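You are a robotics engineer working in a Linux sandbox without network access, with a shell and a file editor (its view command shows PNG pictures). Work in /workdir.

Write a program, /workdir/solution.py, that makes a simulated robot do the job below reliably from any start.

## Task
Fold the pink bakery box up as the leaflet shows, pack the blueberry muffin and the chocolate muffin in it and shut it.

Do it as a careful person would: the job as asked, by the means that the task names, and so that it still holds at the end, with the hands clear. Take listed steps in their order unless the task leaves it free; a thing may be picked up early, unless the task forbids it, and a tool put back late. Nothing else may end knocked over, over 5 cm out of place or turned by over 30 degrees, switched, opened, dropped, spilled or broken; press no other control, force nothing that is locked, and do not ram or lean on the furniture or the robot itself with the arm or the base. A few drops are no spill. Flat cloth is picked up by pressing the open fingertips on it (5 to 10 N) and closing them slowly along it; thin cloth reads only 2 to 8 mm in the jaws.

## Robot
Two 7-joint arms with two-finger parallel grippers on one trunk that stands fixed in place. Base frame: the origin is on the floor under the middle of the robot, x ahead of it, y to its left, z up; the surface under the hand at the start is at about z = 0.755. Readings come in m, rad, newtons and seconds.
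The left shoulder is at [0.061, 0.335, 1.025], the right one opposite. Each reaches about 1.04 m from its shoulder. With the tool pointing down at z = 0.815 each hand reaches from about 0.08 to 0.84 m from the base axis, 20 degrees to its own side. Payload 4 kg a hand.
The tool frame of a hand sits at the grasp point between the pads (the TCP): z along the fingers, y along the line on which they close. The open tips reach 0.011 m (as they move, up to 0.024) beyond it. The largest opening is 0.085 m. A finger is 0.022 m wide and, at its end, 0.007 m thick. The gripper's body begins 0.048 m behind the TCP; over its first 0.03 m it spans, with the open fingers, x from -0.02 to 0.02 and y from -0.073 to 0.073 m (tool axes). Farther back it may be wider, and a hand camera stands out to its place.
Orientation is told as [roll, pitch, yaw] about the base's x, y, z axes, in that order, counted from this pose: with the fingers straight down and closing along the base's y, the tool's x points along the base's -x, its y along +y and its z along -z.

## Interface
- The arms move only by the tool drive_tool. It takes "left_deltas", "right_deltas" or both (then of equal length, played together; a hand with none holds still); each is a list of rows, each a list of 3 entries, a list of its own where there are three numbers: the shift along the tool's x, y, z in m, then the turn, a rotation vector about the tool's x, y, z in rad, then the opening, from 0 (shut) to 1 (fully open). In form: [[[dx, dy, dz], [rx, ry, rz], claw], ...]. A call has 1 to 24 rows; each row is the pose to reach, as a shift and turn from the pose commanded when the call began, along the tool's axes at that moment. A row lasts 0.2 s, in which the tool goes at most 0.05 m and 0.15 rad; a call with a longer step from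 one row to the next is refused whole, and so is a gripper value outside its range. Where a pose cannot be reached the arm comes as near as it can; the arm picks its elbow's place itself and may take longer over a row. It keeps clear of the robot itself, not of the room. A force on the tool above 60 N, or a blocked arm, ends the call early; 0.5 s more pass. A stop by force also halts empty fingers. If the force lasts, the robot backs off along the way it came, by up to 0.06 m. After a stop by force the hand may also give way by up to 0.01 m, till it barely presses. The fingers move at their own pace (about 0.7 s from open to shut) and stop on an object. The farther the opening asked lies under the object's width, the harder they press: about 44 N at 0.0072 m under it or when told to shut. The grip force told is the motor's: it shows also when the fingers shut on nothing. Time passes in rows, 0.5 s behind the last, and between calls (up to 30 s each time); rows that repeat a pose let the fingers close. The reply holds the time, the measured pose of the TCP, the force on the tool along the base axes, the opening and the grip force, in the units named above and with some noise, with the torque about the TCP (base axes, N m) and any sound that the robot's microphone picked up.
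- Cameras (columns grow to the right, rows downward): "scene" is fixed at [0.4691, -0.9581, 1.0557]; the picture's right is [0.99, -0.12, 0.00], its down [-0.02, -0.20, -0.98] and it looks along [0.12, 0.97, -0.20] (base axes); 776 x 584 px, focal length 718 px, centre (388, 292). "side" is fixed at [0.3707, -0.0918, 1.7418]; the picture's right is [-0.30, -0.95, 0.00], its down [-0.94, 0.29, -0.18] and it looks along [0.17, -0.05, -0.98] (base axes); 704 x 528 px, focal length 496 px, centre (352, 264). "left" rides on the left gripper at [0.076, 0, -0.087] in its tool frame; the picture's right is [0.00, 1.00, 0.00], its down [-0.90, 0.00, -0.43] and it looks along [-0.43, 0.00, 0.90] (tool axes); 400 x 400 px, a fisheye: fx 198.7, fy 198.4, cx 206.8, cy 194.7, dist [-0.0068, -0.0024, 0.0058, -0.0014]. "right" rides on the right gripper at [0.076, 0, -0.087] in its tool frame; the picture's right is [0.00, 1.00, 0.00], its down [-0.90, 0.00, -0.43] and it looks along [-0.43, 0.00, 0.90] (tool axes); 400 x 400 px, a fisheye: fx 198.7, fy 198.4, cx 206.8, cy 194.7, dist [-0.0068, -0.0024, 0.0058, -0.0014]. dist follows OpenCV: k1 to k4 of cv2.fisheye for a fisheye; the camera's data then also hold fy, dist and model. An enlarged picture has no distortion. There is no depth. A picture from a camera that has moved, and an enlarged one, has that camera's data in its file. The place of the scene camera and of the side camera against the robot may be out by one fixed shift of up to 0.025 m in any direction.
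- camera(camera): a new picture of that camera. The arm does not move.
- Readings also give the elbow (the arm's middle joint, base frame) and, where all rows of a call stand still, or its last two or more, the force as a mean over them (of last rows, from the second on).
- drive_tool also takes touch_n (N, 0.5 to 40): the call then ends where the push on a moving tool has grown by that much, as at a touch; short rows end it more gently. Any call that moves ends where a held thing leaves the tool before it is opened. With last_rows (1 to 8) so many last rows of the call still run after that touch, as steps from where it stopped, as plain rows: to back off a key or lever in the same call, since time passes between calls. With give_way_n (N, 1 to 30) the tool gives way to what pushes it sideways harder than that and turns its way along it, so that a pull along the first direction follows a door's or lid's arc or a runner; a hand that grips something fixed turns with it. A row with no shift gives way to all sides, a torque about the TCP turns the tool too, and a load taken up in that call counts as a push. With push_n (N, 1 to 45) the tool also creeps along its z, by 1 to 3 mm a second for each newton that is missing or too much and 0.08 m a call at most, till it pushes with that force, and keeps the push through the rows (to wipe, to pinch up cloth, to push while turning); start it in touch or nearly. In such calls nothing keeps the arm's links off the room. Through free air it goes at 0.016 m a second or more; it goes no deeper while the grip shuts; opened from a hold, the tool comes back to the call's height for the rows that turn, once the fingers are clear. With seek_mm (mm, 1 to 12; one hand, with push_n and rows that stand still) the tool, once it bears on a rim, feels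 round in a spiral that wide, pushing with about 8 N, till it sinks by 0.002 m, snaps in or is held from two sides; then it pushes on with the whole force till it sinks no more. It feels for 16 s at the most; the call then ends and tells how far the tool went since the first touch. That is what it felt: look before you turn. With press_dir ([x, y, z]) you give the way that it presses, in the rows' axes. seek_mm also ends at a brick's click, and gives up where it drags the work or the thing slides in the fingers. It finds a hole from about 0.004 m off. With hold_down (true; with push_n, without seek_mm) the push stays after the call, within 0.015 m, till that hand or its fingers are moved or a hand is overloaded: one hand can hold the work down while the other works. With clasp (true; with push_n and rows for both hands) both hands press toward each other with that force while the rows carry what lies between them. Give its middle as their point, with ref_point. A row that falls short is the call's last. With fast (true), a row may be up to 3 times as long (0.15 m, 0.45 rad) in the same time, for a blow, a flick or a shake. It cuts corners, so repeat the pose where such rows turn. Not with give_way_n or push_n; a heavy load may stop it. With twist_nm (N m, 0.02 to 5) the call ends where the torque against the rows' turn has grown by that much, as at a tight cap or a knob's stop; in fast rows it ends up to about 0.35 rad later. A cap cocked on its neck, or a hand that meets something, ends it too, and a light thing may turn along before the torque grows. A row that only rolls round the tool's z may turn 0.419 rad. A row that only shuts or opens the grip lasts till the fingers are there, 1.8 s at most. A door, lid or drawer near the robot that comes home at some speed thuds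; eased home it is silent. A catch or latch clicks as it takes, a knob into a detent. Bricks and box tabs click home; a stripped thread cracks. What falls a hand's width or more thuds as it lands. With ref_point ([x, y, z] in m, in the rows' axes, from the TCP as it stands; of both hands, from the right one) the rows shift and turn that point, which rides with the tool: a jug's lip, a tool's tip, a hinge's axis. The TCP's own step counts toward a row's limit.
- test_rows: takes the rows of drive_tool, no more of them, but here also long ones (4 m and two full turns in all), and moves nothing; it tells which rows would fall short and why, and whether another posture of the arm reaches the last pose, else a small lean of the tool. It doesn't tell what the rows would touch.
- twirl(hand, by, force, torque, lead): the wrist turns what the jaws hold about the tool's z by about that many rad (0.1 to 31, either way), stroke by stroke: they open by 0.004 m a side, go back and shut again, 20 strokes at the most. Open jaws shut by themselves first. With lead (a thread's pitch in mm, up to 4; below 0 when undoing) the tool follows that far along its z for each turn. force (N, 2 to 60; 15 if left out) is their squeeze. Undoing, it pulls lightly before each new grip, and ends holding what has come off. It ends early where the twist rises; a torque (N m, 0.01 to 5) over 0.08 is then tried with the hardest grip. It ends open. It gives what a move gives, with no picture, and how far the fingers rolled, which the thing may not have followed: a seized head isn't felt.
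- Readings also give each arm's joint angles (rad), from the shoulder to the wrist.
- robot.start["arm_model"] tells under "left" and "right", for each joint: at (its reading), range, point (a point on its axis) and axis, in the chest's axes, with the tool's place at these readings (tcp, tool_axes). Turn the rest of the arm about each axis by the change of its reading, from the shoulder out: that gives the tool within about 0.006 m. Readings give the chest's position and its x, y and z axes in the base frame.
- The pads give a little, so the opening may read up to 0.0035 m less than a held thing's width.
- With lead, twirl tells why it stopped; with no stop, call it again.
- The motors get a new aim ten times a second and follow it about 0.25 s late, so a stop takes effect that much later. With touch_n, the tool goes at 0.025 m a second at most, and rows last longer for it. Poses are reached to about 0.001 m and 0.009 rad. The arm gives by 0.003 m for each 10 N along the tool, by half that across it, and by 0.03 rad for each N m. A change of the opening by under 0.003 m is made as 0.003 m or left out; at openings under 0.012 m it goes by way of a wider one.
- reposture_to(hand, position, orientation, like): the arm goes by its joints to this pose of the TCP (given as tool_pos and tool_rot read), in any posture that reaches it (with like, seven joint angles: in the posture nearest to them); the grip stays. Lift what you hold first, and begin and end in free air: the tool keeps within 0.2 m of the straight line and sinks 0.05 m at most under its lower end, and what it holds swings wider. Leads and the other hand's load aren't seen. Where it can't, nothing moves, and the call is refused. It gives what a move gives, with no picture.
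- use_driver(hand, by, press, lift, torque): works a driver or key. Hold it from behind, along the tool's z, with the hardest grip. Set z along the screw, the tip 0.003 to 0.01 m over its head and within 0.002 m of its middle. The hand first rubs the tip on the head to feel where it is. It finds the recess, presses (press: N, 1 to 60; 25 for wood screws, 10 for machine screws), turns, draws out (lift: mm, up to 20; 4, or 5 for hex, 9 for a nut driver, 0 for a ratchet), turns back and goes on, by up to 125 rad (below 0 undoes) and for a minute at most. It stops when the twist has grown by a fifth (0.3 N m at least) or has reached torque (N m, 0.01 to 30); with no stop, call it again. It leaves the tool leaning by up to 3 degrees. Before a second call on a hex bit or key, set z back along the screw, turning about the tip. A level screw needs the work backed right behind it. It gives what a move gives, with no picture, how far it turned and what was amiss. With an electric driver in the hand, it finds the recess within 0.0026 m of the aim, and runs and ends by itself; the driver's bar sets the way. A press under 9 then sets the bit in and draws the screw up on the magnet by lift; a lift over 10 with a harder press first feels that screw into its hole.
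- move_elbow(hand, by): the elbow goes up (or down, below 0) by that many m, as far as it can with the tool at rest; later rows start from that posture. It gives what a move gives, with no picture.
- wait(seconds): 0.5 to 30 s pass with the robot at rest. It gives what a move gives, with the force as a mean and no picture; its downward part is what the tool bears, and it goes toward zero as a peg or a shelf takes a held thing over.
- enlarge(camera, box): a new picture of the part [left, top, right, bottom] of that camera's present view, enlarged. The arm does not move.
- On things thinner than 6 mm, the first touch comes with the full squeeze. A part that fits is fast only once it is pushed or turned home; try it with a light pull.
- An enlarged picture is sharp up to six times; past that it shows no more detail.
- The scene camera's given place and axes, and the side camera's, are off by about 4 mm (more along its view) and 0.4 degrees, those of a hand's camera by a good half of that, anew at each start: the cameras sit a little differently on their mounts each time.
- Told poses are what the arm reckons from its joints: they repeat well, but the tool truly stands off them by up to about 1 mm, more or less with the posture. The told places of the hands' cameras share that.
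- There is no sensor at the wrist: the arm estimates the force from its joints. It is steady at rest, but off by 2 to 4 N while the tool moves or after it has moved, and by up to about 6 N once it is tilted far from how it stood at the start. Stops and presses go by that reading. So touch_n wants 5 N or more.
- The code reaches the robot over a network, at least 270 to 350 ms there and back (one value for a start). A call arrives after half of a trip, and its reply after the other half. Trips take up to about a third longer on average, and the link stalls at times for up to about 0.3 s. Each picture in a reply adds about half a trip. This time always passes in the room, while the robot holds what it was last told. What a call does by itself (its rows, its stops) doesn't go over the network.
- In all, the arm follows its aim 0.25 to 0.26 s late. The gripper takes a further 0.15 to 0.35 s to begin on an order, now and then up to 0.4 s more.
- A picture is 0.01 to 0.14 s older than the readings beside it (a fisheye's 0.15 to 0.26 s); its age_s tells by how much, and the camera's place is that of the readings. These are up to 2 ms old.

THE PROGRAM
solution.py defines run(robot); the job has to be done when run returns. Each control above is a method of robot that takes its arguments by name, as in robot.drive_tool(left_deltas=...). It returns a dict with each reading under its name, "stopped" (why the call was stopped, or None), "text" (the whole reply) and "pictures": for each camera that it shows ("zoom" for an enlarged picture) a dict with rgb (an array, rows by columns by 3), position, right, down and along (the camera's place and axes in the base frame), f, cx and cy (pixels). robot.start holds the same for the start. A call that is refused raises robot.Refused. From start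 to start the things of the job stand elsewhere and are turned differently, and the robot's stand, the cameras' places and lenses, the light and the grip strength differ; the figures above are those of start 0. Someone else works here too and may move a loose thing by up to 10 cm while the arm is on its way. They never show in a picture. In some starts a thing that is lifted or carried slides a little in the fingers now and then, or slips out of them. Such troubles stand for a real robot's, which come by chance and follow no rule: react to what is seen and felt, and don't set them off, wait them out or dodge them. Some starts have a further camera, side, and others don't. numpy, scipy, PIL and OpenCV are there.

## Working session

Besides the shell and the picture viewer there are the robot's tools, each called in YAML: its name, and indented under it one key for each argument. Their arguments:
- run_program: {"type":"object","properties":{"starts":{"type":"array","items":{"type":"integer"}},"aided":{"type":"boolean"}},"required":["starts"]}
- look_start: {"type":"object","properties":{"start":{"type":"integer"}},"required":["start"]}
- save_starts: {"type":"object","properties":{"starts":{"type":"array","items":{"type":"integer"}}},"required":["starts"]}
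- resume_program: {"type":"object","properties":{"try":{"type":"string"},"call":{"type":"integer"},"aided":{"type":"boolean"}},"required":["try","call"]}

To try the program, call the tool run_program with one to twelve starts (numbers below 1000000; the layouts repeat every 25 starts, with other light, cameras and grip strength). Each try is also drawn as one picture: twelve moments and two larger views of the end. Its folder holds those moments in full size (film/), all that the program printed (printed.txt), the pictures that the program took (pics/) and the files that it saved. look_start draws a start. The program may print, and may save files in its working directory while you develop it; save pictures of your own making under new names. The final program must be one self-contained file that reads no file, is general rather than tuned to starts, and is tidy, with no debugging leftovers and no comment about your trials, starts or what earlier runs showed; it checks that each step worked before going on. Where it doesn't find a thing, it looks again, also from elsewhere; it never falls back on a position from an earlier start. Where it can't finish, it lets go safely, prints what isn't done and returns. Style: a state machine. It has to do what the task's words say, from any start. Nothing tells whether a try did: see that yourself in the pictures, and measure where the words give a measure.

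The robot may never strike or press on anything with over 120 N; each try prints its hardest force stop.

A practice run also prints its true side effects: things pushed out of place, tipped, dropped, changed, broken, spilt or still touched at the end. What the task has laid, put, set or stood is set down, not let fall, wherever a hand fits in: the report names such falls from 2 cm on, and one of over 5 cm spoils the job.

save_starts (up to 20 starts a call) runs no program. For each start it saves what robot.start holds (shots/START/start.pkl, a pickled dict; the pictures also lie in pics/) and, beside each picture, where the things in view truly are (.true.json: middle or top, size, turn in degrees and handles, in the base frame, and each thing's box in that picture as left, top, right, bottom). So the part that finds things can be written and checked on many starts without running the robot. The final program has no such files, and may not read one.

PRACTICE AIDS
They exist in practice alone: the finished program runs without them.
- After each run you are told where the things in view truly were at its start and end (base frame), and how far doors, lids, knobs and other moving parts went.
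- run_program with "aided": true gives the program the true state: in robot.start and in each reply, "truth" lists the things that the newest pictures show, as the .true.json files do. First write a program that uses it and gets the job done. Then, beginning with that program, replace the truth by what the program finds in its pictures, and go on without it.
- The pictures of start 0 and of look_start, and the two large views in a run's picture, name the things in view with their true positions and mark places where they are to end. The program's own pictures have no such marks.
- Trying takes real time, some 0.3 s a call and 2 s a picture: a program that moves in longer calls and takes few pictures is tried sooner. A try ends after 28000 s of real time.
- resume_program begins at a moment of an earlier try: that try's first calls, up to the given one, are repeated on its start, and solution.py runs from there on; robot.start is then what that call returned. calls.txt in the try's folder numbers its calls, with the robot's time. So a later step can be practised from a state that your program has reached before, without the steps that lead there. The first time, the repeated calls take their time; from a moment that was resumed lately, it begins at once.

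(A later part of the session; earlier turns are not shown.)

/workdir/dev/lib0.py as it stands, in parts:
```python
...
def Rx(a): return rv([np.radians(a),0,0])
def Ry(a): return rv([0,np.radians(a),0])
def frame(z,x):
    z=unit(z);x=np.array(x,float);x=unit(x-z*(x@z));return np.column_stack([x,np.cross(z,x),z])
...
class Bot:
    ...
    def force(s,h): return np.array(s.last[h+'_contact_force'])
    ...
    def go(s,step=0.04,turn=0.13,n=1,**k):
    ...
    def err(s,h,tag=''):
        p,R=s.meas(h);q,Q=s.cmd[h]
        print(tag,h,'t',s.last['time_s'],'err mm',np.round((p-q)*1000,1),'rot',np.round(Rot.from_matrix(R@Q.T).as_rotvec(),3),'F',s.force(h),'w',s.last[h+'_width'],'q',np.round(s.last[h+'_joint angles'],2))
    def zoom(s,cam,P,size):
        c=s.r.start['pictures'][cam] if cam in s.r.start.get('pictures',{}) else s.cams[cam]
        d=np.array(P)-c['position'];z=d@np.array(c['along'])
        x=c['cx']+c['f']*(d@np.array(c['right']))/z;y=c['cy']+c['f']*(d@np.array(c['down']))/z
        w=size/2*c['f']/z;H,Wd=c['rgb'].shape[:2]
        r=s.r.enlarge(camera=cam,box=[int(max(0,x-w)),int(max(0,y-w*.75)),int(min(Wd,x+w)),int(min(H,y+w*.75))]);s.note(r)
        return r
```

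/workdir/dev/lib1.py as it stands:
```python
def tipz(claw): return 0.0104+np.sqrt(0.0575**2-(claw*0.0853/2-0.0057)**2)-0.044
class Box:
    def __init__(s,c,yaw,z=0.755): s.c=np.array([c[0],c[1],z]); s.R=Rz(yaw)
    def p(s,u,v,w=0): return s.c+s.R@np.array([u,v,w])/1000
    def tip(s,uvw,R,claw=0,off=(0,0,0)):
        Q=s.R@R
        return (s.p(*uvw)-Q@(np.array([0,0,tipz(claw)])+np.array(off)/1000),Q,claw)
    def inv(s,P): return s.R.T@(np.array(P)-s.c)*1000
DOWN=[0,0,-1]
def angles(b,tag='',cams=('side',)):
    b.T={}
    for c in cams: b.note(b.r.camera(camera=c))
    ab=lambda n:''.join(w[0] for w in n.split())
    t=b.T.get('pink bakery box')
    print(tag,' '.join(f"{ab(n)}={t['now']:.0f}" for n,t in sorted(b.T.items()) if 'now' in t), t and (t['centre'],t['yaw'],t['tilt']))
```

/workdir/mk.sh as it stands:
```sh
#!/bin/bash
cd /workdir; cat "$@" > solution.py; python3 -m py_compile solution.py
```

run_program:
  starts: [15]
  aided: true

```text
start 15: the program crashed; ended at 55 s after 35 calls; force stops 0; side effects: muffin box is still touched; muffin box front is still touched; picture: runs/010_start15/film.png
truly, at the start (base frame, m): pink bakery box middle [0.523, -0.042, 0.756], turned -109.0 degrees; blueberry muffin middle [0.573, 0.266, 0.787], turned 62.0 degrees; pink bakery box inside top [0.527, -0.043, 0.757], turned -109.0 degrees; chocolate muffin middle [0.661, 0.219, 0.787], turned 102.0 degrees; pink bakery box right wall top middle [0.479, -0.175, 0.756], turned to -0.0 degrees (shut 90.0, open 0.0); pink bakery box right inner wall middle [0.468, -0.206, 0.756], turned to -0.0 degrees (shut 90.0, open 0.0); pink bakery box right outer wall middle [0.489, -0.143, 0.756], turned to -0.0 degrees (shut 90.0, open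 0.0); pink bakery box right back ear middle [0.563, -0.152, 0.756], turned to 0.0 degrees (shut 90.0, open 0.0); pink bakery box right front ear middle [0.425, -0.106, 0.756], turned to -0.0 degrees (shut 90.0, open 0.0); pink bakery box right lid wing middle [0.635, -0.174, 0.756], turned to 0.0 degrees (shut 90.0, open 0.0); pink bakery box back wall middle [0.594, -0.066, 0.756], turned to -0.0 degrees (shut 90.0, open 0.0); muffin board middle [0.617, 0.242, 0.761], turned -118.0 degrees; pink bakery box front wall middle [0.453, -0.018, 0.756], turned to 0.0 degrees (shut 90.0, open 0.0); pink bakery box lid middle [0.664, -0.089, 0.756], turned to -0.0 degrees (shut 90.0, open 0.0); pink bakery box left inner wall middle [0.579, 0.122, 0.756], turned to -0.0 degrees (shut 90.0, open 0.0); pink bakery box left front ear middle [0.484, 0.069, 0.756], turned to -0.0 degrees (shut 90.0, open 0.0)
truly, at the end (base frame, m): pink bakery box middle [0.526, -0.044, 0.756], turned -108.0 degrees; blueberry muffin middle [0.573, 0.266, 0.787], turned 62.0 degrees; pink bakery box inside top [0.53, -0.045, 0.757], turned -108.0 degrees; chocolate muffin middle [0.661, 0.219, 0.787], turned 102.0 degrees; pink bakery box back wall middle [0.597, -0.067, 0.756], turned to 0.0 degrees (shut 90.0, open 0.0); pink bakery box front wall middle [0.461, -0.022, 0.773], turned to 33.6 degrees (shut 90.0, open 0.0); pink bakery box right front ear middle [0.433, -0.11, 0.772], turned to 0.0 degrees (shut 90.0, open 0.0); pink bakery box right back ear middle [0.566, -0.154, 0.756], turned to 0.0 degrees (shut 90.0, open 0.0); pink bakery box right outer wall middle [0.492, -0.145, 0.756], turned to 0.0 degrees (shut 90.0, open 0.0); pink bakery box right wall top middle [0.482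, -0.177, 0.756], turned to -0.0 degrees (shut 90.0, open 0.0); pink bakery box lid middle [0.666, -0.09, 0.756], turned to -0.0 degrees (shut 90.0, open 0.0); pink bakery box left back ear middle [0.624, 0.021, 0.756], turned to 0.0 degrees (shut 90.0, open 0.0); pink bakery box left front ear middle [0.491, 0.065, 0.772], turned to 0.0 degrees (shut 90.0, open 0.0); pink bakery box right lid wing middle [0.638, -0.176, 0.756], turned to 0.0 degrees (shut 90.0, open 0.0); pink bakery box left outer wall middle [0.56, 0.058, 0.756], turned to 0.0 degrees (shut 90.0, open 0.0); pink bakery box right inner wall middle [0.471, -0.208, 0.756], turned to -0.0 degrees (shut 90.0, open 0.0)
truly, parts that move: pink bakery box right wall top turns from 90 (shut) to 0 (open) degrees: -0 at the start, -0 to -0 on the way, -0 at the end; pink bakery box right inner wall turns from 90 (shut) to 0 (open) degrees: -0 at the start, -0 to -0 on the way, -0 at the end; pink bakery box right outer wall turns from 90 (shut) to 0 (open) degrees: -0 at the start, -0 to -0 on the way, 0 at the end; pink bakery box right back ear turns from 90 (shut) to 0 (open) degrees: 0 at the start, 0 to 0 on the way, 0 at the end; pink bakery box right front ear turns from 90 (shut) to 0 (open) degrees: -0 at the start, -0 to -0 on the way, 0 at the end; pink bakery box right lid wing turns from 90 (shut) to 0 (open) degrees: 0 at the start, 0 to 0 on the way, 0 at the end; pink bakery box back wall turns from 90 (shut) to 0 (open) degrees: -0 at the start, -0 to 2 on the way, 0 at the end; pink bakery box front wall turns from 90 (shut) to 0 (open) degrees: 0 at the start, 0 to 33.6 on the way, 33.6 at the end
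mm [-1.5  0.5  0.9] rot [ 0.001  0.002 -0.   ] F [-4.5  0.4  3.5] w 0.0 q [ 0.88  0.72  0.28  1.82 -0.31  0.65 -2.32]
3 right t 35.9 err mm [-0.8 -0.1 -0.4] rot [ 0.001  0.002 -0.   ] F [-3.6 -1.2  0.5] w 0.0 q [ 0.88  0.72  0.28  1.82 -0.31  0.65 -2.33]
20 right t 38.1 err mm [-0.1  0.5  0.3] rot [ 0.002 -0.001 -0.   ] F [-1.9 -1.8 -0.9] w 0.0 q [ 0.89  0.69  0.3   1.8  -0.29  0.7  -2.33]
20 bw=0 fw=-0 lbe=0 lfe=0 low=0 l=-0 rbe=0 rfe=0 riw=-0 rlw=0 row=0 rwt=-0 ([0.525, -0.043, 0.756], -109.0, 0)
down right t 41.6 err mm [-0.7  0.7  1.2] rot [ 0.002 -0.001 -0.   ] F [-1.7  0.4  5.2] w 0.0 q [ 0.91  0.71  0.28  1.84 -0.32  0.64 -2.34]
57 right t 43.3 err mm [-1.8  0.8  1.1] rot [0.001 0.003 0.002] F [-4.8  0.9  3.9] w 0.0 q [ 0.88  0.72  0.28  1.82 -0.31  0.65 -2.32]
3 right t 45.4 err mm [-1.6  0.5 -1.7] rot [0.001 0.003 0.002] F [-4.1  1.5  0.5] w 0.0 q [ 0.88  0.72  0.28  1.81 -0.31  0.65 -2.31]
20 right t 47.7 err mm [-2.3  0.4 -1.2] rot [-0.     0.005  0.004] F [-4.9 -0.8 -1.6] w 0.0 q [ 0.89  0.69  0.3   1.8  -0.3   0.7  -2.32]
20 bw=2 fw=12 lbe=0 lfe=0 low=0 l=-0 rbe=0 rfe=0 riw=-0 rlw=0 row=0 rwt=-0 ([0.525, -0.043, 0.757], -108.0, 2)
30 right t 50.2 err mm [-2.8  0.7 -0.9] rot [0.    0.007 0.004] F [-7.8 -0.4 -1. ] w 0.0 q [ 0.81  0.67  0.2   1.78 -0.19  0.72 -2.41]
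30 bw=1 fw=22 lbe=0 lfe=0 low=0 l=-0 rbe=0 rfe=0 riw=-0 rlw=0 row=0 rwt=-0 ([0.526, -0.044, 0.757], -108.0, 1)
40 right t 52.9 err mm [-2.1  0.3 -0.6] rot [-0.     0.005  0.002] F [-5.7 -0.1 -0.8] w 0.0 q [ 0.6   0.66 -0.11  1.75  0.09  0.74 -2.66]
40 bw=0 fw=34 lbe=0 lfe=0 low=0 l=-0 rbe=0 rfe=0 riw=-0 rlw=0 row=0 rwt=-0 ([0.526, -0.044, 0.756], -108.0, 0)
  TXT ['right hand out of reach, approached as far as the arm can: row 1 (row 1: the arm would meet the other arm; short by 0.004 m and 0.0 rad)']
Traceback (most recent call last):
  File "solution.py", line 119, in run
    b.go(right=[arc(a-5),arc(a)]);b.err('right',a);angles(b,a)
    ~~~~^^^^^^^^^^^^^^^^^^^^^^^^^
  File "solution.py", line 71, in go
    r=s.send({h:p[i:i+20] for h,p in paths.items()},**kw)
  File "solution.py", line 49, in send
    if 'out of reach' in r['text'] and s.strict: raise RuntimeError('reach')
                                                 ^^^^^^^^^^^^^^^^^^^^^^^^^^^
RuntimeError: reach
```

```bash
cd /workdir; R=$(ls -d runs/* | tail -1); cat $R/printed.txt | cut -c1-100 | head -14
```

```text
2 left t 13.8 err mm [ 0.4 -0.4  2.2] rot [-0.001 -0.    -0.002] F [-0.7  1.2  5.7] w 0.0 q [ 0.54  
0 left t 15.1 err mm [ 0.5 -0.5  4.1] rot [-0.001 -0.    -0.002] F [-1.9  2.4  8.6] w 0.0 q [ 0.55  
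-2 left t 16.5 err mm [ 0.4 -0.4  6. ] rot [-0.003 -0.003 -0.002] F [-2.2  2.6 11.8] w 0.0 q [ 0.54 
-4 left t 17.8 err mm [ 0.4 -0.4  7.9] rot [-0.003 -0.003 -0.002] F [-3.3  3.7 14.7] w 0.0 q [ 0.54 
-6 left t 19.1 err mm [ 0.4 -0.5  9.8] rot [-0.003 -0.003 -0.002] F [-4.2  4.4 17.8] w 0.0 q [ 0.54 
-8 left t 20.4 err mm [ 0.5 -0.5 11.8] rot [-0.003 -0.003 -0.002] F [-5.1  5.5 20.8] w 0.0 q [ 0.54 
down right t 22.1 err mm [-0.1  0.5  1.1] rot [ 0.002 -0.001 -0.   ] F [-1.6  1.3  3.4] w 0.0 q [ 0.
60 right t 23.8 err mm [-0.3  0.1  1.3] rot [ 0.  0. -0.] F [-5.3  1.2  3.8] w 0.0 q [ 0.89  0.72  0
3 right t 26.0 err mm [-0.6 -0.1 -1. ] rot [ 0.002 -0.001 -0.   ] F [-3.1  0.3 -0.4] w 0.0 q [ 0.9  
20 right t 28.3 err mm [-0.8  0.2  0.8] rot [ 0.002 -0.001 -0.   ] F [-1.4 -0.1 -2.4] w 0.0 q [ 0.9 
20 bw=0 fw=-0 lbe=0 lfe=0 low=0 l=-0 rbe=0 rfe=0 riw=-0 rlw=0 row=0 rwt=-0 ([0.524, -0.042, 0.756], 
down right t 32.0 err mm [0.  0.2 1.2] rot [ 0.002 -0.001 -0.   ] F [-1.7 -2.   5. ] w 0.0 q [ 0.91 
58.5 right t 33.7 err mm [-1.5  0.5  0.9] rot [ 0.001  0.002 -0.   ] F [-4.5  0.4  3.5] w 0.0 q [ 0.
3 right t 35.9 err mm [-0.8 -0.1 -0.4] rot [ 0.001  0.002 -0.   ] F [-3.6 -1.2  0.5] w 0.0 q [ 0.88 
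```

```bash
cd /workdir; cat > dev/e2.py <<'E'
def run(robot):
    b=Bot(robot)
    t=b.T['pink bakery box'];B=Box(t['centre'],t['yaw'])
    RL=Ry(-25)@frame(DOWN,[0,1,0])
    RR=frame(DOWN,[1,0,0])
    b.go(left=B.tip((-40,-10,100),RL),right=B.tip((30,-125,100),RR))
    b.go(left=B.tip((-40,-10,10),RL),right=B.tip((30,-125,8),RR))
    b.go(left=B.tip((-40,-10,-8),RL),n=4);b.err('left')
    r=57.5
    b.go(right=[B.tip((30,-122,8),RR),B.tip((30,-122,-0.7),RR)],n=2);b.err('right','down')
    def arc(a): return B.tip((30,-43.5-r*np.cos(np.radians(a))-7,-0.7+r*np.sin(np.radians(a))),RR)
    b.go(right=arc(0),n=4);b.err('right',r)
    b.go(right=[arc(a) for a in (1,2,3,4,6,8,10,13,16,20,25,30,35,40,45)]);b.err('right',45);angles(b,45)
    b.go(right=B.tip((30,-125,45),RR));angles(b,'rel')
    robot.wait(seconds=10);angles(b,'wait')
    b.go(left=[B.tip((-40,-10,30),RL),B.tip((-130,-5,30),RL),B.tip((-130,-5,10),RL)]);b.go(left=B.tip((-130,-5,-8),RL),n=4)
    t=b.T['pink bakery box'];B=Box(t['centre'],t['yaw'])
    RR=Rx(35)@frame(DOWN,[0,-1,0])
    def on(a,r=45):
        return B.tip((30,-43.5-r*np.cos(np.radians(a)),1+r*np.sin(np.radians(a))),RR,off=(-11,0,0))
    b.go(right=[B.tip((30,-135,45),RR),B.tip((30,-135,9),RR)])
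    b.go(right=B.tip((30,-112,9),RR));b.zoom('scene',B.p(0,-60,30),0.3)
    prev=15
    for top in (60,90,110,130,150):
        b.go(right=[on(a,52) for a in np.arange(prev,top+1,5)]);b.err('right',top);angles(b,top)
        b.zoom('scene',B.p(0,-60,30),0.3)
        prev=top-60
        b.go(right=[on(a,52) for a in np.arange(top,max(prev,15)-1,-5)]);b.err('right',top);angles(b,'back')
        prev=max(prev,15)
    robot.wait(seconds=5);angles(b,'wait')
    robot.wait(seconds=25);angles(b,'wait')
E
./mk.sh dev/lib0.py dev/lib1.py dev/e2.py
```

```text
(no output)
```

run_program:
  starts: [15]
  aided: true

```text
start 15: the program ran to its end; ended at 129 s after 47 calls; force stops 0; side effects: muffin box left side is still touched; picture: runs/011_start15/film.png
truly, at the start (base frame, m): pink bakery box middle [0.523, -0.042, 0.756], turned -109.0 degrees; blueberry muffin middle [0.573, 0.266, 0.787], turned 62.0 degrees; pink bakery box inside top [0.527, -0.043, 0.757], turned -109.0 degrees; chocolate muffin middle [0.661, 0.219, 0.787], turned 102.0 degrees; pink bakery box right wall top middle [0.479, -0.175, 0.756], turned to -0.0 degrees (shut 90.0, open 0.0); pink bakery box right inner wall middle [0.468, -0.206, 0.756], turned to -0.0 degrees (shut 90.0, open 0.0); pink bakery box right outer wall middle [0.489, -0.143, 0.756], turned to -0.0 degrees (shut 90.0, open 0.0); pink bakery box right back ear middle [0.563, -0.152, 0.756], turned to 0.0 degrees (shut 90.0, open 0.0); pink bakery box right front ear middle [0.425, -0.106, 0.756], turned to -0.0 degrees (shut 90.0, open 0.0); pink bakery box right lid wing middle [0.635, -0.174, 0.756], turned to 0.0 degrees (shut 90.0, open 0.0); pink bakery box back wall middle [0.594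, -0.066, 0.756], turned to -0.0 degrees (shut 90.0, open 0.0); muffin board middle [0.617, 0.242, 0.761], turned -118.0 degrees; pink bakery box front wall middle [0.453, -0.018, 0.756], turned to 0.0 degrees (shut 90.0, open 0.0); pink bakery box lid middle [0.664, -0.089, 0.756], turned to -0.0 degrees (shut 90.0, open 0.0); pink bakery box left inner wall middle [0.579, 0.122, 0.756], turned to -0.0 degrees (shut 90.0, open 0.0); pink bakery box left front ear middle [0.484, 0.069, 0.756], turned to -0.0 degrees (shut 90.0, open 0.0)
truly, at the end (base frame, m): pink bakery box middle [0.525, -0.043, 0.756], turned -108.0 degrees; blueberry muffin middle [0.573, 0.266, 0.787], turned 62.0 degrees; pink bakery box inside top [0.529, -0.044, 0.757], turned -108.0 degrees; chocolate muffin middle [0.661, 0.219, 0.787], turned 102.0 degrees; pink bakery box left wall top middle [0.569, 0.091, 0.756], turned to 0.5 degrees (shut 90.0, open 0.0); pink bakery box left inner wall middle [0.58, 0.122, 0.756], turned to -0.0 degrees (shut 90.0, open 0.0); pink bakery box left outer wall middle [0.559, 0.059, 0.756], turned to -0.0 degrees (shut 90.0, open 0.0); pink bakery box front wall middle [0.455, -0.019, 0.756], turned to 0.0 degrees (shut 90.0, open 0.0); pink bakery box left front ear middle [0.485, 0.068, 0.756], turned to 0.0 degrees (shut 90.0, open 0.0); pink bakery box right front ear middle [0.427, -0.107, 0.756], turned to 0.0 degrees (shut 90.0, open 0.0); pink bakery box left back ear middle [0.623, 0.022, 0.756], turned to 0.0 degrees (shut 90.0, open 0.0); pink bakery box right outer wall middle [0.492, -0.144, 0.756], turned to 0.0 degrees (shut 90.0, open 0.0); pink bakery box right wall top middle [0.481, -0.176, 0.756], turned to -0.0 degrees (shut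 90.0, open 0.0); pink bakery box back wall middle [0.596, -0.066, 0.756], turned to -0.0 degrees (shut 90.0, open 0.0); muffin board middle [0.617, 0.242, 0.761], turned -118.0 degrees; pink bakery box left lid wing middle [0.694, -0.003, 0.756], turned to 0.0 degrees (shut 90.0, open 0.0)
truly, parts that move: pink bakery box right wall top turns from 90 (shut) to 0 (open) degrees: -0 at the start, -0 to -0 on the way, -0 at the end; pink bakery box right inner wall turns from 90 (shut) to 0 (open) degrees: -0 at the start, -0 to -0 on the way, -0 at the end; pink bakery box right outer wall turns from 90 (shut) to 0 (open) degrees: -0 at the start, -0 to -0 on the way, 0 at the end; pink bakery box right back ear turns from 90 (shut) to 0 (open) degrees: 0 at the start, 0 to 0 on the way, 0 at the end; pink bakery box right front ear turns from 90 (shut) to 0 (open) degrees: -0 at the start, -0 to -0 on the way, 0 at the end; pink bakery box right lid wing turns from 90 (shut) to 0 (open) degrees: 0 at the start, 0 to 0 on the way, 0 at the end; pink bakery box back wall turns from 90 (shut) to 0 (open) degrees: -0 at the start, -0 to -0 on the way, -0 at the end; pink bakery box front wall turns from 90 (shut) to 0 (open) degrees: 0 at the start, 0 to 0 on the way, 0 at the end
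e=0 row=0 rwt=-0 ([0.525, -0.042, 0.756], -108.0, 0)
60 right t 56.4 err mm [ 0.1  0.1 -0.1] rot [ 0.001  0.002 -0.002] F [ 0.4 -1.2  0. ] w 0.0 q [ 0.92  0.78 -0.25  2.04  1.35  0.8   0.52]
back bw=-0 fw=0 lbe=0 lfe=0 liw=-0 llw=0 low=-0 lwt=0 rfe=0 row=0 rwt=-0 ([0.525, -0.042, 0.756], -108.0, 0)
90 right t 61.1 err mm [-0.4  0.1 -0.4] rot [ 0.001  0.002 -0.002] F [ 0.1  0.2 -1.3] w 0.0 q [ 0.79  0.69 -0.26  2.    1.29  0.79  0.74]
90 bw=-0 fw=0 lbe=0 lfe=0 liw=-0 llw=0 low=-0 lwt=0 rfe=0 row=0 rwt=-0 ([0.525, -0.042, 0.756], -108.0, 0)
90 right t 66.0 err mm [-0.3 -0.4 -0.4] rot [0.001 0.002 0.   ] F [-0.3 -0.3 -1.5] w 0.0 q [ 0.9   0.74 -0.26  2.04  1.32  0.81  0.57]
back bw=-0 fw=0 lbe=0 lfe=0 liw=-0 llw=0 low=-0 lwt=0 rfe=0 row=0 rwt=-0 ([0.525, -0.042, 0.756], -108.0, 0)
110 right t 70.9 err mm [-0.1 -0.3 -0. ] rot [ 0.001  0.002 -0.002] F [-1.5 -1.3 -1.7] w 0.0 q [ 0.76  0.7  -0.25  1.98  1.31  0.76  0.76]
110 bw=-0 fw=0 lbe=0 lfe=0 liw=-0 low=-0 lwt=0 rbe=0 rfe=0 row=0 rwt=-0 ([0.525, -0.042, 0.756], -108.0, 0)
110 right t 75.7 err mm [-0.3 -0.1 -0.9] rot [0.001 0.002 0.   ] F [ 0.6 -2.1 -0.2] w 0.0 q [ 0.87  0.72 -0.27  2.02  1.3   0.81  0.64]
back bw=-0 fw=0 lbe=0 lfe=0 liw=-0 llw=0 low=-0 lwt=0 rfe=0 row=0 rwt=-0 ([0.525, -0.042, 0.756], -108.0, 0)
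130 right t 80.8 err mm [ 0.1 -0.4  0.1] rot [ 0.001  0.002 -0.002] F [-0.9  0.5 -0.9] w 0.0 q [ 0.74  0.73 -0.23  1.96  1.34  0.74  0.76]
130 bw=-0 fw=0 lbe=0 lfe=0 liw=-0 low=-0 lwt=0 rbe=0 rfe=0 riw=-0 row=0 rwt=-0 ([0.525, -0.042, 0.756], -108.0, 0)
130 right t 85.5 err mm [-0.3  0.6 -0.3] rot [ 0.001  0.002 -0.002] F [ 0.4 -1.  -0.5] w 0.0 q [ 0.83  0.7  -0.27  2.01  1.29  0.8   0.7 ]
back bw=-0 fw=0 lbe=0 lfe=0 liw=-0 llw=0 low=-0 lwt=0 rfe=0 row=0 rwt=-0 ([0.525, -0.042, 0.756], -108.0, 0)
150 right t 90.6 err mm [0.3 0.3 0.3] rot [ 0.001  0.002 -0.002] F [-0.1  0.5 -1.2] w 0.0 q [ 0.73  0.76 -0.21  1.95  1.39  0.72  0.74]
150 bw=-0 fw=0 lbe=0 lfe=0 liw=-0 low=-0 lwt=0 rbe=0 rfe=0 riw=-0 row=0 rwt=-0 ([0.525, -0.042, 0.756], -108.0, 0)
150 right t 95.3 err mm [-0.2  0.2 -0.1] rot [ 0.001  0.002 -0.002] F [ 2.5 -0.2  0.7] w 0.0 q [ 0.79  0.69 -0.26  1.99  1.29  0.79  0.74]
back bw=-0 fw=0 lbe=0 lfe=0 liw=-0 llw=0 low=-0 lwt=0 rfe=0 row=0 rwt=-0 ([0.525, -0.042, 0.756], -108.0, 0)
wait bw=-0 fw=0 lbe=0 lfe=0 liw=-0 llw=0 low=-0 lwt=0 rfe=0 row=0 rwt=-0 ([0.525, -0.042, 0.756], -108.0, 0)
wait bw=-0 fw=0 lbe=0 lfe=0 liw=-0 llw=0 low=-0 lwt=0 rfe=0 row=0 rwt=-0 ([0.525, -0.043, 0.756], -108.0, 0)
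```

```bash
cd /workdir; R=$(ls -d runs/* | tail -1); cat $R/printed.txt | sed 's/ q \[.*//; s/ [lr][a-z]*=-*0//g' | cut -c1-130 | head -34
```

```text
 left t 12.8 err mm [-0.2 -0.5 10.6] rot [-0.006 -0.005  0.   ] F [-3.2  3.2 21.2] w 0.0
down right t 14.6 err mm [-0.4  0.3  1.2] rot [0.    0.    0.002] F [-1.4 -0.7  3.8] w 0.0
57.5 right t 16.4 err mm [-1.9  0.3  1.2] rot [0.001 0.003 0.003] F [-5.4  0.4  2.6] w 0.0
45 right t 20.3 err mm [-0.5  0.2  0. ] rot [0.    0.    0.002] F [-1.  -0.7 -1. ] w 0.0
45 bw=0 fw=0 ([0.525, -0.043, 0.756], -108.0, 0)
rel bw=0 fw=0 ([0.525, -0.043, 0.756], -108.0, 0)
wait bw=0 fw=0 ([0.525, -0.043, 0.756], -108.0, 0)
60 right t 52.4 err mm [0.1 0.7 0.3] rot [ 0.002  0.001 -0.001] F [ 2.3 -0.3 -2.4] w 0.0
60 bw=-0 fw=0 ([0.525, -0.042, 0.756], -108.0, 0)
60 right t 56.4 err mm [ 0.1  0.1 -0.1] rot [ 0.001  0.002 -0.002] F [ 0.4 -1.2  0. ] w 0.0
back bw=-0 fw=0 ([0.525, -0.042, 0.756], -108.0, 0)
90 right t 61.1 err mm [-0.4  0.1 -0.4] rot [ 0.001  0.002 -0.002] F [ 0.1  0.2 -1.3] w 0.0
90 bw=-0 fw=0 ([0.525, -0.042, 0.756], -108.0, 0)
90 right t 66.0 err mm [-0.3 -0.4 -0.4] rot [0.001 0.002 0.   ] F [-0.3 -0.3 -1.5] w 0.0
back bw=-0 fw=0 ([0.525, -0.042, 0.756], -108.0, 0)
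110 right t 70.9 err mm [-0.1 -0.3 -0. ] rot [ 0.001  0.002 -0.002] F [-1.5 -1.3 -1.7] w 0.0
110 bw=-0 fw=0 ([0.525, -0.042, 0.756], -108.0, 0)
110 right t 75.7 err mm [-0.3 -0.1 -0.9] rot [0.001 0.002 0.   ] F [ 0.6 -2.1 -0.2] w 0.0
back bw=-0 fw=0 ([0.525, -0.042, 0.756], -108.0, 0)
130 right t 80.8 err mm [ 0.1 -0.4  0.1] rot [ 0.001  0.002 -0.002] F [-0.9  0.5 -0.9] w 0.0
130 bw=-0 fw=0 ([0.525, -0.042, 0.756], -108.0, 0)
130 right t 85.5 err mm [-0.3  0.6 -0.3] rot [ 0.001  0.002 -0.002] F [ 0.4 -1.  -0.5] w 0.0
back bw=-0 fw=0 ([0.525, -0.042, 0.756], -108.0, 0)
150 right t 90.6 err mm [0.3 0.3 0.3] rot [ 0.001  0.002 -0.002] F [-0.1  0.5 -1.2] w 0.0
150 bw=-0 fw=0 ([0.525, -0.042, 0.756], -108.0, 0)
150 right t 95.3 err mm [-0.2  0.2 -0.1] rot [ 0.001  0.002 -0.002] F [ 2.5 -0.2  0.7] w 0.0
back bw=-0 fw=0 ([0.525, -0.042, 0.756], -108.0, 0)
wait bw=-0 fw=0 ([0.525, -0.042, 0.756], -108.0, 0)
wait bw=-0 fw=0 ([0.525, -0.043, 0.756], -108.0, 0)
```

```bash
cd /workdir; python3 - <<'E'
s=open('dev/e2.py').read()
s=s.replace("r=57.5","r=54").replace("""    b.go(right=[arc(a) for a in (1,2,3,4,6,8,10,13,16,20,25,30,35,40,45)]);b.err('right',45);angles(b,45)
""","""    for aa in ((1,2,3),(4,6,8),(10,13,16),(20,25,30),(35,40,45)):
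        b.go(right=[arc(a) for a in aa]);b.err('right',aa[-1]);angles(b,aa[-1])
    if b.T['front wall']['now']<10: return
""")
open('dev/e2.py','w').write(s)
s=open('dev/lib1.py').read()
s=s.replace("if 'now' in t)","if abs(t.get('now',0))>0.6)")
open('dev/lib1.py','w').write(s)
s=open('dev/lib0.py').read()
s=s.replace(""",'rot',np.round(Rot.from_matrix(R@Q.T).as_rotvec(),3),'F',s.force(h),'w',s.last[h+'_width'],'q',np.round(s.last[h+'_joint angles'],2))""",""",'F',s.force(h))""")
open('dev/lib0.py','w').write(s)
E
./mk.sh dev/lib0.py dev/lib1.py dev/e2.py
```

```text
(no output)
```

run_program:
  starts: [15]
  aided: true

```text
start 15: the program ran to its end; ended at 27 s after 16 calls; force stops 0; side effects: muffin box is still touched; picture: runs/012_start15/film.png
truly, at the start (base frame, m): pink bakery box middle [0.523, -0.042, 0.756], turned -109.0 degrees; blueberry muffin middle [0.573, 0.266, 0.787], turned 62.0 degrees; pink bakery box inside top [0.527, -0.043, 0.757], turned -109.0 degrees; chocolate muffin middle [0.661, 0.219, 0.787], turned 102.0 degrees; pink bakery box right wall top middle [0.479, -0.175, 0.756], turned to -0.0 degrees (shut 90.0, open 0.0); pink bakery box right inner wall middle [0.468, -0.206, 0.756], turned to -0.0 degrees (shut 90.0, open 0.0); pink bakery box right outer wall middle [0.489, -0.143, 0.756], turned to -0.0 degrees (shut 90.0, open 0.0); pink bakery box right back ear middle [0.563, -0.152, 0.756], turned to 0.0 degrees (shut 90.0, open 0.0); pink bakery box right front ear middle [0.425, -0.106, 0.756], turned to -0.0 degrees (shut 90.0, open 0.0); pink bakery box right lid wing middle [0.635, -0.174, 0.756], turned to 0.0 degrees (shut 90.0, open 0.0); pink bakery box back wall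 middle [0.594, -0.066, 0.756], turned to -0.0 degrees (shut 90.0, open 0.0); muffin board middle [0.617, 0.242, 0.761], turned -118.0 degrees; pink bakery box front wall middle [0.453, -0.018, 0.756], turned to 0.0 degrees (shut 90.0, open 0.0); pink bakery box lid middle [0.664, -0.089, 0.756], turned to -0.0 degrees (shut 90.0, open 0.0); pink bakery box left inner wall middle [0.579, 0.122, 0.756], turned to -0.0 degrees (shut 90.0, open 0.0); pink bakery box left front ear middle [0.484, 0.069, 0.756], turned to -0.0 degrees (shut 90.0, open 0.0)
truly, at the end (base frame, m): pink bakery box middle [0.528, -0.043, 0.756], turned -107.0 degrees; blueberry muffin middle [0.573, 0.266, 0.787], turned 62.0 degrees; pink bakery box inside top [0.531, -0.044, 0.757], turned -107.0 degrees; chocolate muffin middle [0.661, 0.219, 0.787], turned 102.0 degrees; pink bakery box left outer wall middle [0.56, 0.059, 0.756], turned to 0.0 degrees (shut 90.0, open 0.0); pink bakery box front wall middle [0.457, -0.021, 0.756], turned to 0.1 degrees (shut 90.0, open 0.0); pink bakery box left front ear middle [0.486, 0.067, 0.756], turned to 0.0 degrees (shut 90.0, open 0.0); pink bakery box right front ear middle [0.431, -0.109, 0.756], turned to 0.0 degrees (shut 90.0, open 0.0); pink bakery box left wall top middle [0.57, 0.091, 0.756], turned to -0.0 degrees (shut 90.0, open 0.0); pink bakery box left back ear middle [0.624, 0.023, 0.756], turned to 0.0 degrees (shut 90.0, open 0.0); pink bakery box back wall middle [0.599, -0.065, 0.756], turned to 0.0 degrees (shut 90.0, open 0.0); pink bakery box left inner wall middle [0.579, 0.122, 0.756], turned to -0.0 degrees (shut 90.0, open 0.0); pink bakery box right outer wall middle [0.496, -0.145, 0.756], turned to 0.0 degrees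 (shut 90.0, open 0.0); pink bakery box right wall top middle [0.486, -0.177, 0.756], turned to 0.0 degrees (shut 90.0, open 0.0); pink bakery box left lid wing middle [0.696, -0.001, 0.756], turned to 0.0 degrees (shut 90.0, open 0.0); pink bakery box right back ear middle [0.569, -0.153, 0.756], turned to 0.0 degrees (shut 90.0, open 0.0)
truly, parts that move: pink bakery box right wall top turns from 90 (shut) to 0 (open) degrees: -0 at the start, -0 to -0 on the way, 0 at the end; pink bakery box right inner wall turns from 90 (shut) to 0 (open) degrees: -0 at the start, -0 to -0 on the way, -0 at the end; pink bakery box right outer wall turns from 90 (shut) to 0 (open) degrees: -0 at the start, -0 to -0 on the way, 0 at the end; pink bakery box right back ear turns from 90 (shut) to 0 (open) degrees: 0 at the start, 0 to 0 on the way, 0 at the end; pink bakery box right front ear turns from 90 (shut) to 0 (open) degrees: -0 at the start, -0 to -0 on the way, 0 at the end; pink bakery box right lid wing turns from 90 (shut) to 0 (open) degrees: 0 at the start, 0 to 0 on the way, 0 at the end; pink bakery box back wall turns from 90 (shut) to 0 (open) degrees: -0 at the start, -0 to -0 on the way, 0 at the end; pink bakery box front wall turns from 90 (shut) to 0 (open) degrees: 0 at the start, 0 to 11.8 on the way, 0.1 at the end
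 left t 12.9 err mm [-0.5 -0.2 10.6] F [-4.1  3.7 22.2]
down right t 14.7 err mm [-0.8  0.   1.2] F [-1.6 -0.2  3.4]
54 right t 16.5 err mm [-3.3  0.5  1.2] F [-6.5  1.9  3.8]
3 right t 18.0 err mm [-2.8  0.4 -1.6] F [-5.7  1.  -0.5]
3  ([0.526, -0.043, 0.756], -108.0, 0)
8 right t 20.1 err mm [-2.4  0.  -1.3] F [-5.3  1.3 -0.6]
8 fw=4 ([0.527, -0.043, 0.756], -108.0, 0)
16 right t 22.2 err mm [-2.6  0.  -1. ] F [-5.2  2.7 -0.5]
16 fw=12 ([0.527, -0.043, 0.756], -108.0, 0)
30 right t 24.3 err mm [-0.5  0.2  0.4] F [-1.3  0.3 -0.7]
30  ([0.528, -0.043, 0.756], -107.0, 0)
45 right t 26.5 err mm [ 0.1 -0.1  0.1] F [-1.3  0.5 -0.8]
45  ([0.528, -0.043, 0.756], -107.0, 0)
```

```bash
cd /workdir; python3 - <<'E'
s=open('dev/e2.py').read()
s=s.replace("def arc(a): return B.tip((30,-43.5-r*np.cos(np.radians(a))-7,-0.7+r*np.sin(np.radians(a))),RR)","def arc(a): return B.tip((0,-43.5-(r-min(a,30)/5)*np.cos(np.radians(a))-7,-0.7+r*np.sin(np.radians(a))),RR)")
s=s.replace("((1,2,3),(4,6,8),(10,13,16),(20,25,30),(35,40,45))","((3,8,14,20,26,32,38),)")
s=s.replace("B.tip((30,-122","B.tip((20,-122").replace("B.tip((0,-43.5","B.tip((20,-43.5").replace("(-40,-10,","(-25,15,")
open('dev/e2.py','w').write(s)
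E
./mk.sh dev/lib0.py dev/lib1.py dev/e2.py
```

```text
(no output)
```

run_program:
  starts: [15]
  aided: true

```text
start 15: the program ran to its end; ended at 20 s after 8 calls; force stops 0; side effects: muffin box is still touched; picture: runs/013_start15/film.png
truly, at the start (base frame, m): pink bakery box middle [0.523, -0.042, 0.756], turned -109.0 degrees; blueberry muffin middle [0.573, 0.266, 0.787], turned 62.0 degrees; pink bakery box inside top [0.527, -0.043, 0.757], turned -109.0 degrees; chocolate muffin middle [0.661, 0.219, 0.787], turned 102.0 degrees; pink bakery box right wall top middle [0.479, -0.175, 0.756], turned to -0.0 degrees (shut 90.0, open 0.0); pink bakery box right inner wall middle [0.468, -0.206, 0.756], turned to -0.0 degrees (shut 90.0, open 0.0); pink bakery box right outer wall middle [0.489, -0.143, 0.756], turned to -0.0 degrees (shut 90.0, open 0.0); pink bakery box right back ear middle [0.563, -0.152, 0.756], turned to 0.0 degrees (shut 90.0, open 0.0); pink bakery box right front ear middle [0.425, -0.106, 0.756], turned to -0.0 degrees (shut 90.0, open 0.0); pink bakery box right lid wing middle [0.635, -0.174, 0.756], turned to 0.0 degrees (shut 90.0, open 0.0); pink bakery box back wall middle [0.594, -0.066, 0.756], turned to -0.0 degrees (shut 90.0, open 0.0); muffin board middle [0.617, 0.242, 0.761], turned -118.0 degrees; pink bakery box front wall middle [0.453, -0.018, 0.756], turned to 0.0 degrees (shut 90.0, open 0.0); pink bakery box lid middle [0.664, -0.089, 0.756], turned to -0.0 degrees (shut 90.0, open 0.0); pink bakery box left inner wall middle [0.579, 0.122, 0.756], turned to -0.0 degrees (shut 90.0, open 0.0); pink bakery box left front ear middle [0.484, 0.069, 0.756], turned to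 -0.0 degrees (shut 90.0, open 0.0)
truly, at the end (base frame, m): pink bakery box middle [0.53, -0.044, 0.756], turned -107.0 degrees; blueberry muffin middle [0.573, 0.266, 0.787], turned 62.0 degrees; pink bakery box inside top [0.534, -0.045, 0.757], turned -107.0 degrees; chocolate muffin middle [0.661, 0.219, 0.787], turned 102.0 degrees; pink bakery box front wall middle [0.46, -0.022, 0.758], turned to 3.8 degrees (shut 90.0, open 0.0); pink bakery box back wall middle [0.602, -0.066, 0.756], turned to 0.0 degrees (shut 90.0, open 0.0); pink bakery box left outer wall middle [0.561, 0.058, 0.756], turned to 0.0 degrees (shut 90.0, open 0.0); pink bakery box left back ear middle [0.627, 0.023, 0.756], turned to 0.0 degrees (shut 90.0, open 0.0); pink bakery box right front ear middle [0.434, -0.111, 0.758], turned to 0.0 degrees (shut 90.0, open 0.0); pink bakery box left front ear middle [0.488, 0.065, 0.758], turned to 0.0 degrees (shut 90.0, open 0.0); pink bakery box left wall top middle [0.571, 0.09, 0.756], turned to -0.0 degrees (shut 90.0, open 0.0); pink bakery box lid middle [0.672, -0.087, 0.756], turned to -0.0 degrees (shut 90.0, open 0.0); pink bakery box left inner wall middle [0.581, 0.121, 0.756], turned to -0.0 degrees (shut 90.0, open 0.0); pink bakery box right back ear middle [0.573, -0.153, 0.756], turned to 0.0 degrees (shut 90.0, open 0.0); pink bakery box right outer wall middle [0.499, -0.146, 0.756], turned to 0.0 degrees (shut 90.0, open 0.0); pink bakery box left lid wing middle [0.698, -0.001, 0.756], turned to 0.0 degrees (shut 90.0, open 0.0)
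truly, parts that move: pink bakery box right wall top turns from 90 (shut) to 0 (open) degrees: -0 at the start, -0 to -0 on the way, -0 at the end; pink bakery box right inner wall turns from 90 (shut) to 0 (open) degrees: -0 at the start, -0 to -0 on the way, -0 at the end; pink bakery box right outer wall turns from 90 (shut) to 0 (open) degrees: -0 at the start, -0 to -0 on the way, 0 at the end; pink bakery box right back ear turns from 90 (shut) to 0 (open) degrees: 0 at the start, 0 to 0 on the way, 0 at the end; pink bakery box right front ear turns from 90 (shut) to 0 (open) degrees: -0 at the start, -0 to -0 on the way, 0 at the end; pink bakery box right lid wing turns from 90 (shut) to 0 (open) degrees: 0 at the start, 0 to 0 on the way, 0 at the end; pink bakery box back wall turns from 90 (shut) to 0 (open) degrees: -0 at the start, -0 to -0 on the way, 0 at the end; pink bakery box front wall turns from 90 (shut) to 0 (open) degrees: 0 at the start, 0 to 3.8 on the way, 3.8 at the end
 left t 12.8 err mm [ 0.3 -0.3 10.6] F [-3.5  3.  19.8]
down right t 14.6 err mm [-0.2  0.1  1.2] F [-1.6  0.   2.9]
54 right t 16.4 err mm [-3.4  1.   1.2] F [-7.3  1.5  2.6]
38 right t 18.7 err mm [ 0.3 -0.3 -0.4] F [-0.1  0.2 -0.6]
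38 fw=4 ([0.53, -0.044, 0.756], -107.0, 0)
```

```bash
cd /workdir; cat > dev/e2.py <<'E'
def run(robot):
    b=Bot(robot)
    t=b.T['pink bakery box'];B=Box(t['centre'],t['yaw'])
    RL=Ry(-25)@frame(DOWN,[0,1,0])
    RR=Rx(35)@Ry(15)@frame(DOWN,[0,1,0])
    b.go(left=B.tip((-10,20,100),RL),right=B.tip((130,-135,100),RR))
    b.go(left=B.tip((-10,20,10),RL))
    b.go(left=B.tip((-10,20,0),RL),n=3);b.err('left')
    b.go(left=B.tip((-10,-10,0),RL),n=8);b.err('left')
    b.go(left=B.tip((-10,-10,30),RL));angles(b,'drag')
    t=b.T['pink bakery box'];B=Box(t['centre'],t['yaw'])
    b.go(left=[B.tip((-125,10,30),RL),B.tip((-125,10,10),RL)]);b.go(left=B.tip((-125,10,-8),RL),n=4)
    def on(a,r=52):
        return B.tip((45,-43.5-r*np.cos(np.radians(a)),0+r*np.sin(np.radians(a))),RR,off=(11,0,0))
    b.go(right=[B.tip((45,-130,45),RR),B.tip((45,-130,-12),RR)])
    b.go(right=on(-8));b.zoom('scene',B.p(0,-60,30),0.3)
    prev=-8
    for top in (15,30,45,60,90,110,130):
        b.go(right=[on(a) for a in np.linspace(prev,top,8)]);b.err('right',top);angles(b,top)
        if top in(60,110): b.zoom('scene',B.p(0,-60,30),0.3)
        prev=max(top-65,-8)
        b.go(right=[on(a) for a in np.linspace(top,prev,8)]);b.err('right',top);angles(b,'back')
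    robot.wait(seconds=5);angles(b,'wait')
    robot.wait(seconds=25);angles(b,'wait')
E
./mk.sh dev/lib0.py dev/lib1.py dev/e2.py
```

```text
(no output)
```

run_program:
  starts: [1]
  aided: true

```text
start 1: the program crashed; ended at 7 s after 2 calls; force stops 0; side effects: none; picture: runs/014_start1/film.png
truly, at the start (base frame, m): pink bakery box middle [0.437, -0.045, 0.756], turned -103.0 degrees; blueberry muffin middle [0.607, 0.192, 0.787], turned -107.0 degrees; pink bakery box inside top [0.441, -0.046, 0.757], turned -103.0 degrees; chocolate muffin middle [0.511, 0.221, 0.787], turned -67.0 degrees; pink bakery box right outer wall middle [0.414, -0.15, 0.756], turned to -0.0 degrees (shut 90.0, open 0.0); pink bakery box right wall top middle [0.406, -0.182, 0.756], turned to -0.0 degrees (shut 90.0, open 0.0); pink bakery box right inner wall middle [0.399, -0.214, 0.756], turned to -0.0 degrees (shut 90.0, open 0.0); pink bakery box right back ear middle [0.488, -0.151, 0.756], turned to 0.0 degrees (shut 90.0, open 0.0); pink bakery box right front ear middle [0.346, -0.119, 0.756], turned to -0.0 degrees (shut 90.0, open 0.0); pink bakery box right lid wing middle [0.561, -0.166, 0.756], turned to 0.0 degrees (shut 90.0, open 0.0); pink bakery box back wall middle [0.51, -0.062, 0.756], turned to -0.0 degrees (shut 90.0, open 0.0); pink bakery box front wall middle [0.365, -0.029, 0.756], turned to 0.0 degrees (shut 90.0, open 0.0); pink bakery box lid middle [0.582, -0.078, 0.756], turned to -0.0 degrees (shut 90.0, open 0.0); muffin board middle [0.559, 0.207, 0.761], turned 73.0 degrees; pink bakery box left back ear middle [0.528, 0.028, 0.756], turned to 0.0 degrees (shut 90.0, open 0.0); pink bakery box left inner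 wall middle [0.476, 0.123, 0.756], turned to -0.0 degrees (shut 90.0, open 0.0)
truly, at the end (base frame, m): pink bakery box middle [0.437, -0.045, 0.756], turned -103.0 degrees; blueberry muffin middle [0.607, 0.192, 0.787], turned -107.0 degrees; pink bakery box inside top [0.441, -0.046, 0.757], turned -103.0 degrees; chocolate muffin middle [0.511, 0.221, 0.787], turned -67.0 degrees; pink bakery box left outer wall middle [0.461, 0.059, 0.756], turned to -0.0 degrees (shut 90.0, open 0.0); pink bakery box right front ear middle [0.346, -0.119, 0.756], turned to -0.0 degrees (shut 90.0, open 0.0); pink bakery box left wall top middle [0.468, 0.091, 0.756], turned to -0.0 degrees (shut 90.0, open 0.0); pink bakery box left back ear middle [0.528, 0.028, 0.756], turned to 0.0 degrees (shut 90.0, open 0.0); pink bakery box left front ear middle [0.387, 0.06, 0.756], turned to -0.0 degrees (shut 90.0, open 0.0); pink bakery box left inner wall middle [0.476, 0.123, 0.756], turned to -0.0 degrees (shut 90.0, open 0.0); pink bakery box back wall middle [0.51, -0.062, 0.756], turned to -0.0 degrees (shut 90.0, open 0.0); pink bakery box right wall top middle [0.406, -0.182, 0.756], turned to -0.0 degrees (shut 90.0, open 0.0); pink bakery box right outer wall middle [0.414, -0.15, 0.756], turned to -0.0 degrees (shut 90.0, open 0.0); pink bakery box front wall middle [0.365, -0.029, 0.756], turned to 0.0 degrees (shut 90.0, open 0.0); pink bakery box right inner wall middle [0.399, -0.214, 0.756], turned to -0.0 degrees (shut 90.0, open 0.0); pink bakery box left lid wing middle [0.601, 0.01, 0.756], turned to 0.0 degrees (shut 90.0, open 0.0)
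truly, parts that move: pink bakery box right outer wall turns from 90 (shut) to 0 (open) degrees: -0 at the start, -0 to -0 on the way, -0 at the end; pink bakery box right wall top turns from 90 (shut) to 0 (open) degrees: -0 at the start, -0 to -0 on the way, -0 at the end; pink bakery box right inner wall turns from 90 (shut) to 0 (open) degrees: -0 at the start, -0 to -0 on the way, -0 at the end; pink bakery box right back ear turns from 90 (shut) to 0 (open) degrees: 0 at the start, 0 to 0 on the way, 0 at the end; pink bakery box right front ear turns from 90 (shut) to 0 (open) degrees: -0 at the start, -0 to -0 on the way, -0 at the end; pink bakery box right lid wing turns from 90 (shut) to 0 (open) degrees: 0 at the start, 0 to 0 on the way, 0 at the end; pink bakery box back wall turns from 90 (shut) to 0 (open) degrees: -0 at the start, -0 to -0 on the way, -0 at the end; pink bakery box front wall turns from 90 (shut) to 0 (open) degrees: 0 at the start, 0 to 0 on the way, 0 at the end
  TXT ['right hand out of reach, approached as far as the arm can: row 1 (row 1: joint 4 at its end (1 is at the shoulder); short by 0.006 m and 0.07 rad)']
Traceback (most recent call last):
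  File "solution.py", line 104, in run
    b.go(left=B.tip((-10,20,100),RL),right=B.tip((130,-135,100),RR))
    ~~~~^^^^^^^^^^^^^^^^^^^^^^^^^^^^^^^^^^^^^^^^^^^^^^^^^^^^^^^^^^^^
  File "solution.py", line 71, in go
    r=s.send({h:p[i:i+20] for h,p in paths.items()},**kw)
  File "solution.py", line 49, in send
    if 'out of reach' in r['text'] and s.strict: raise RuntimeError('reach')
                                                 ^^^^^^^^^^^^^^^^^^^^^^^^^^^
RuntimeError: reach
```

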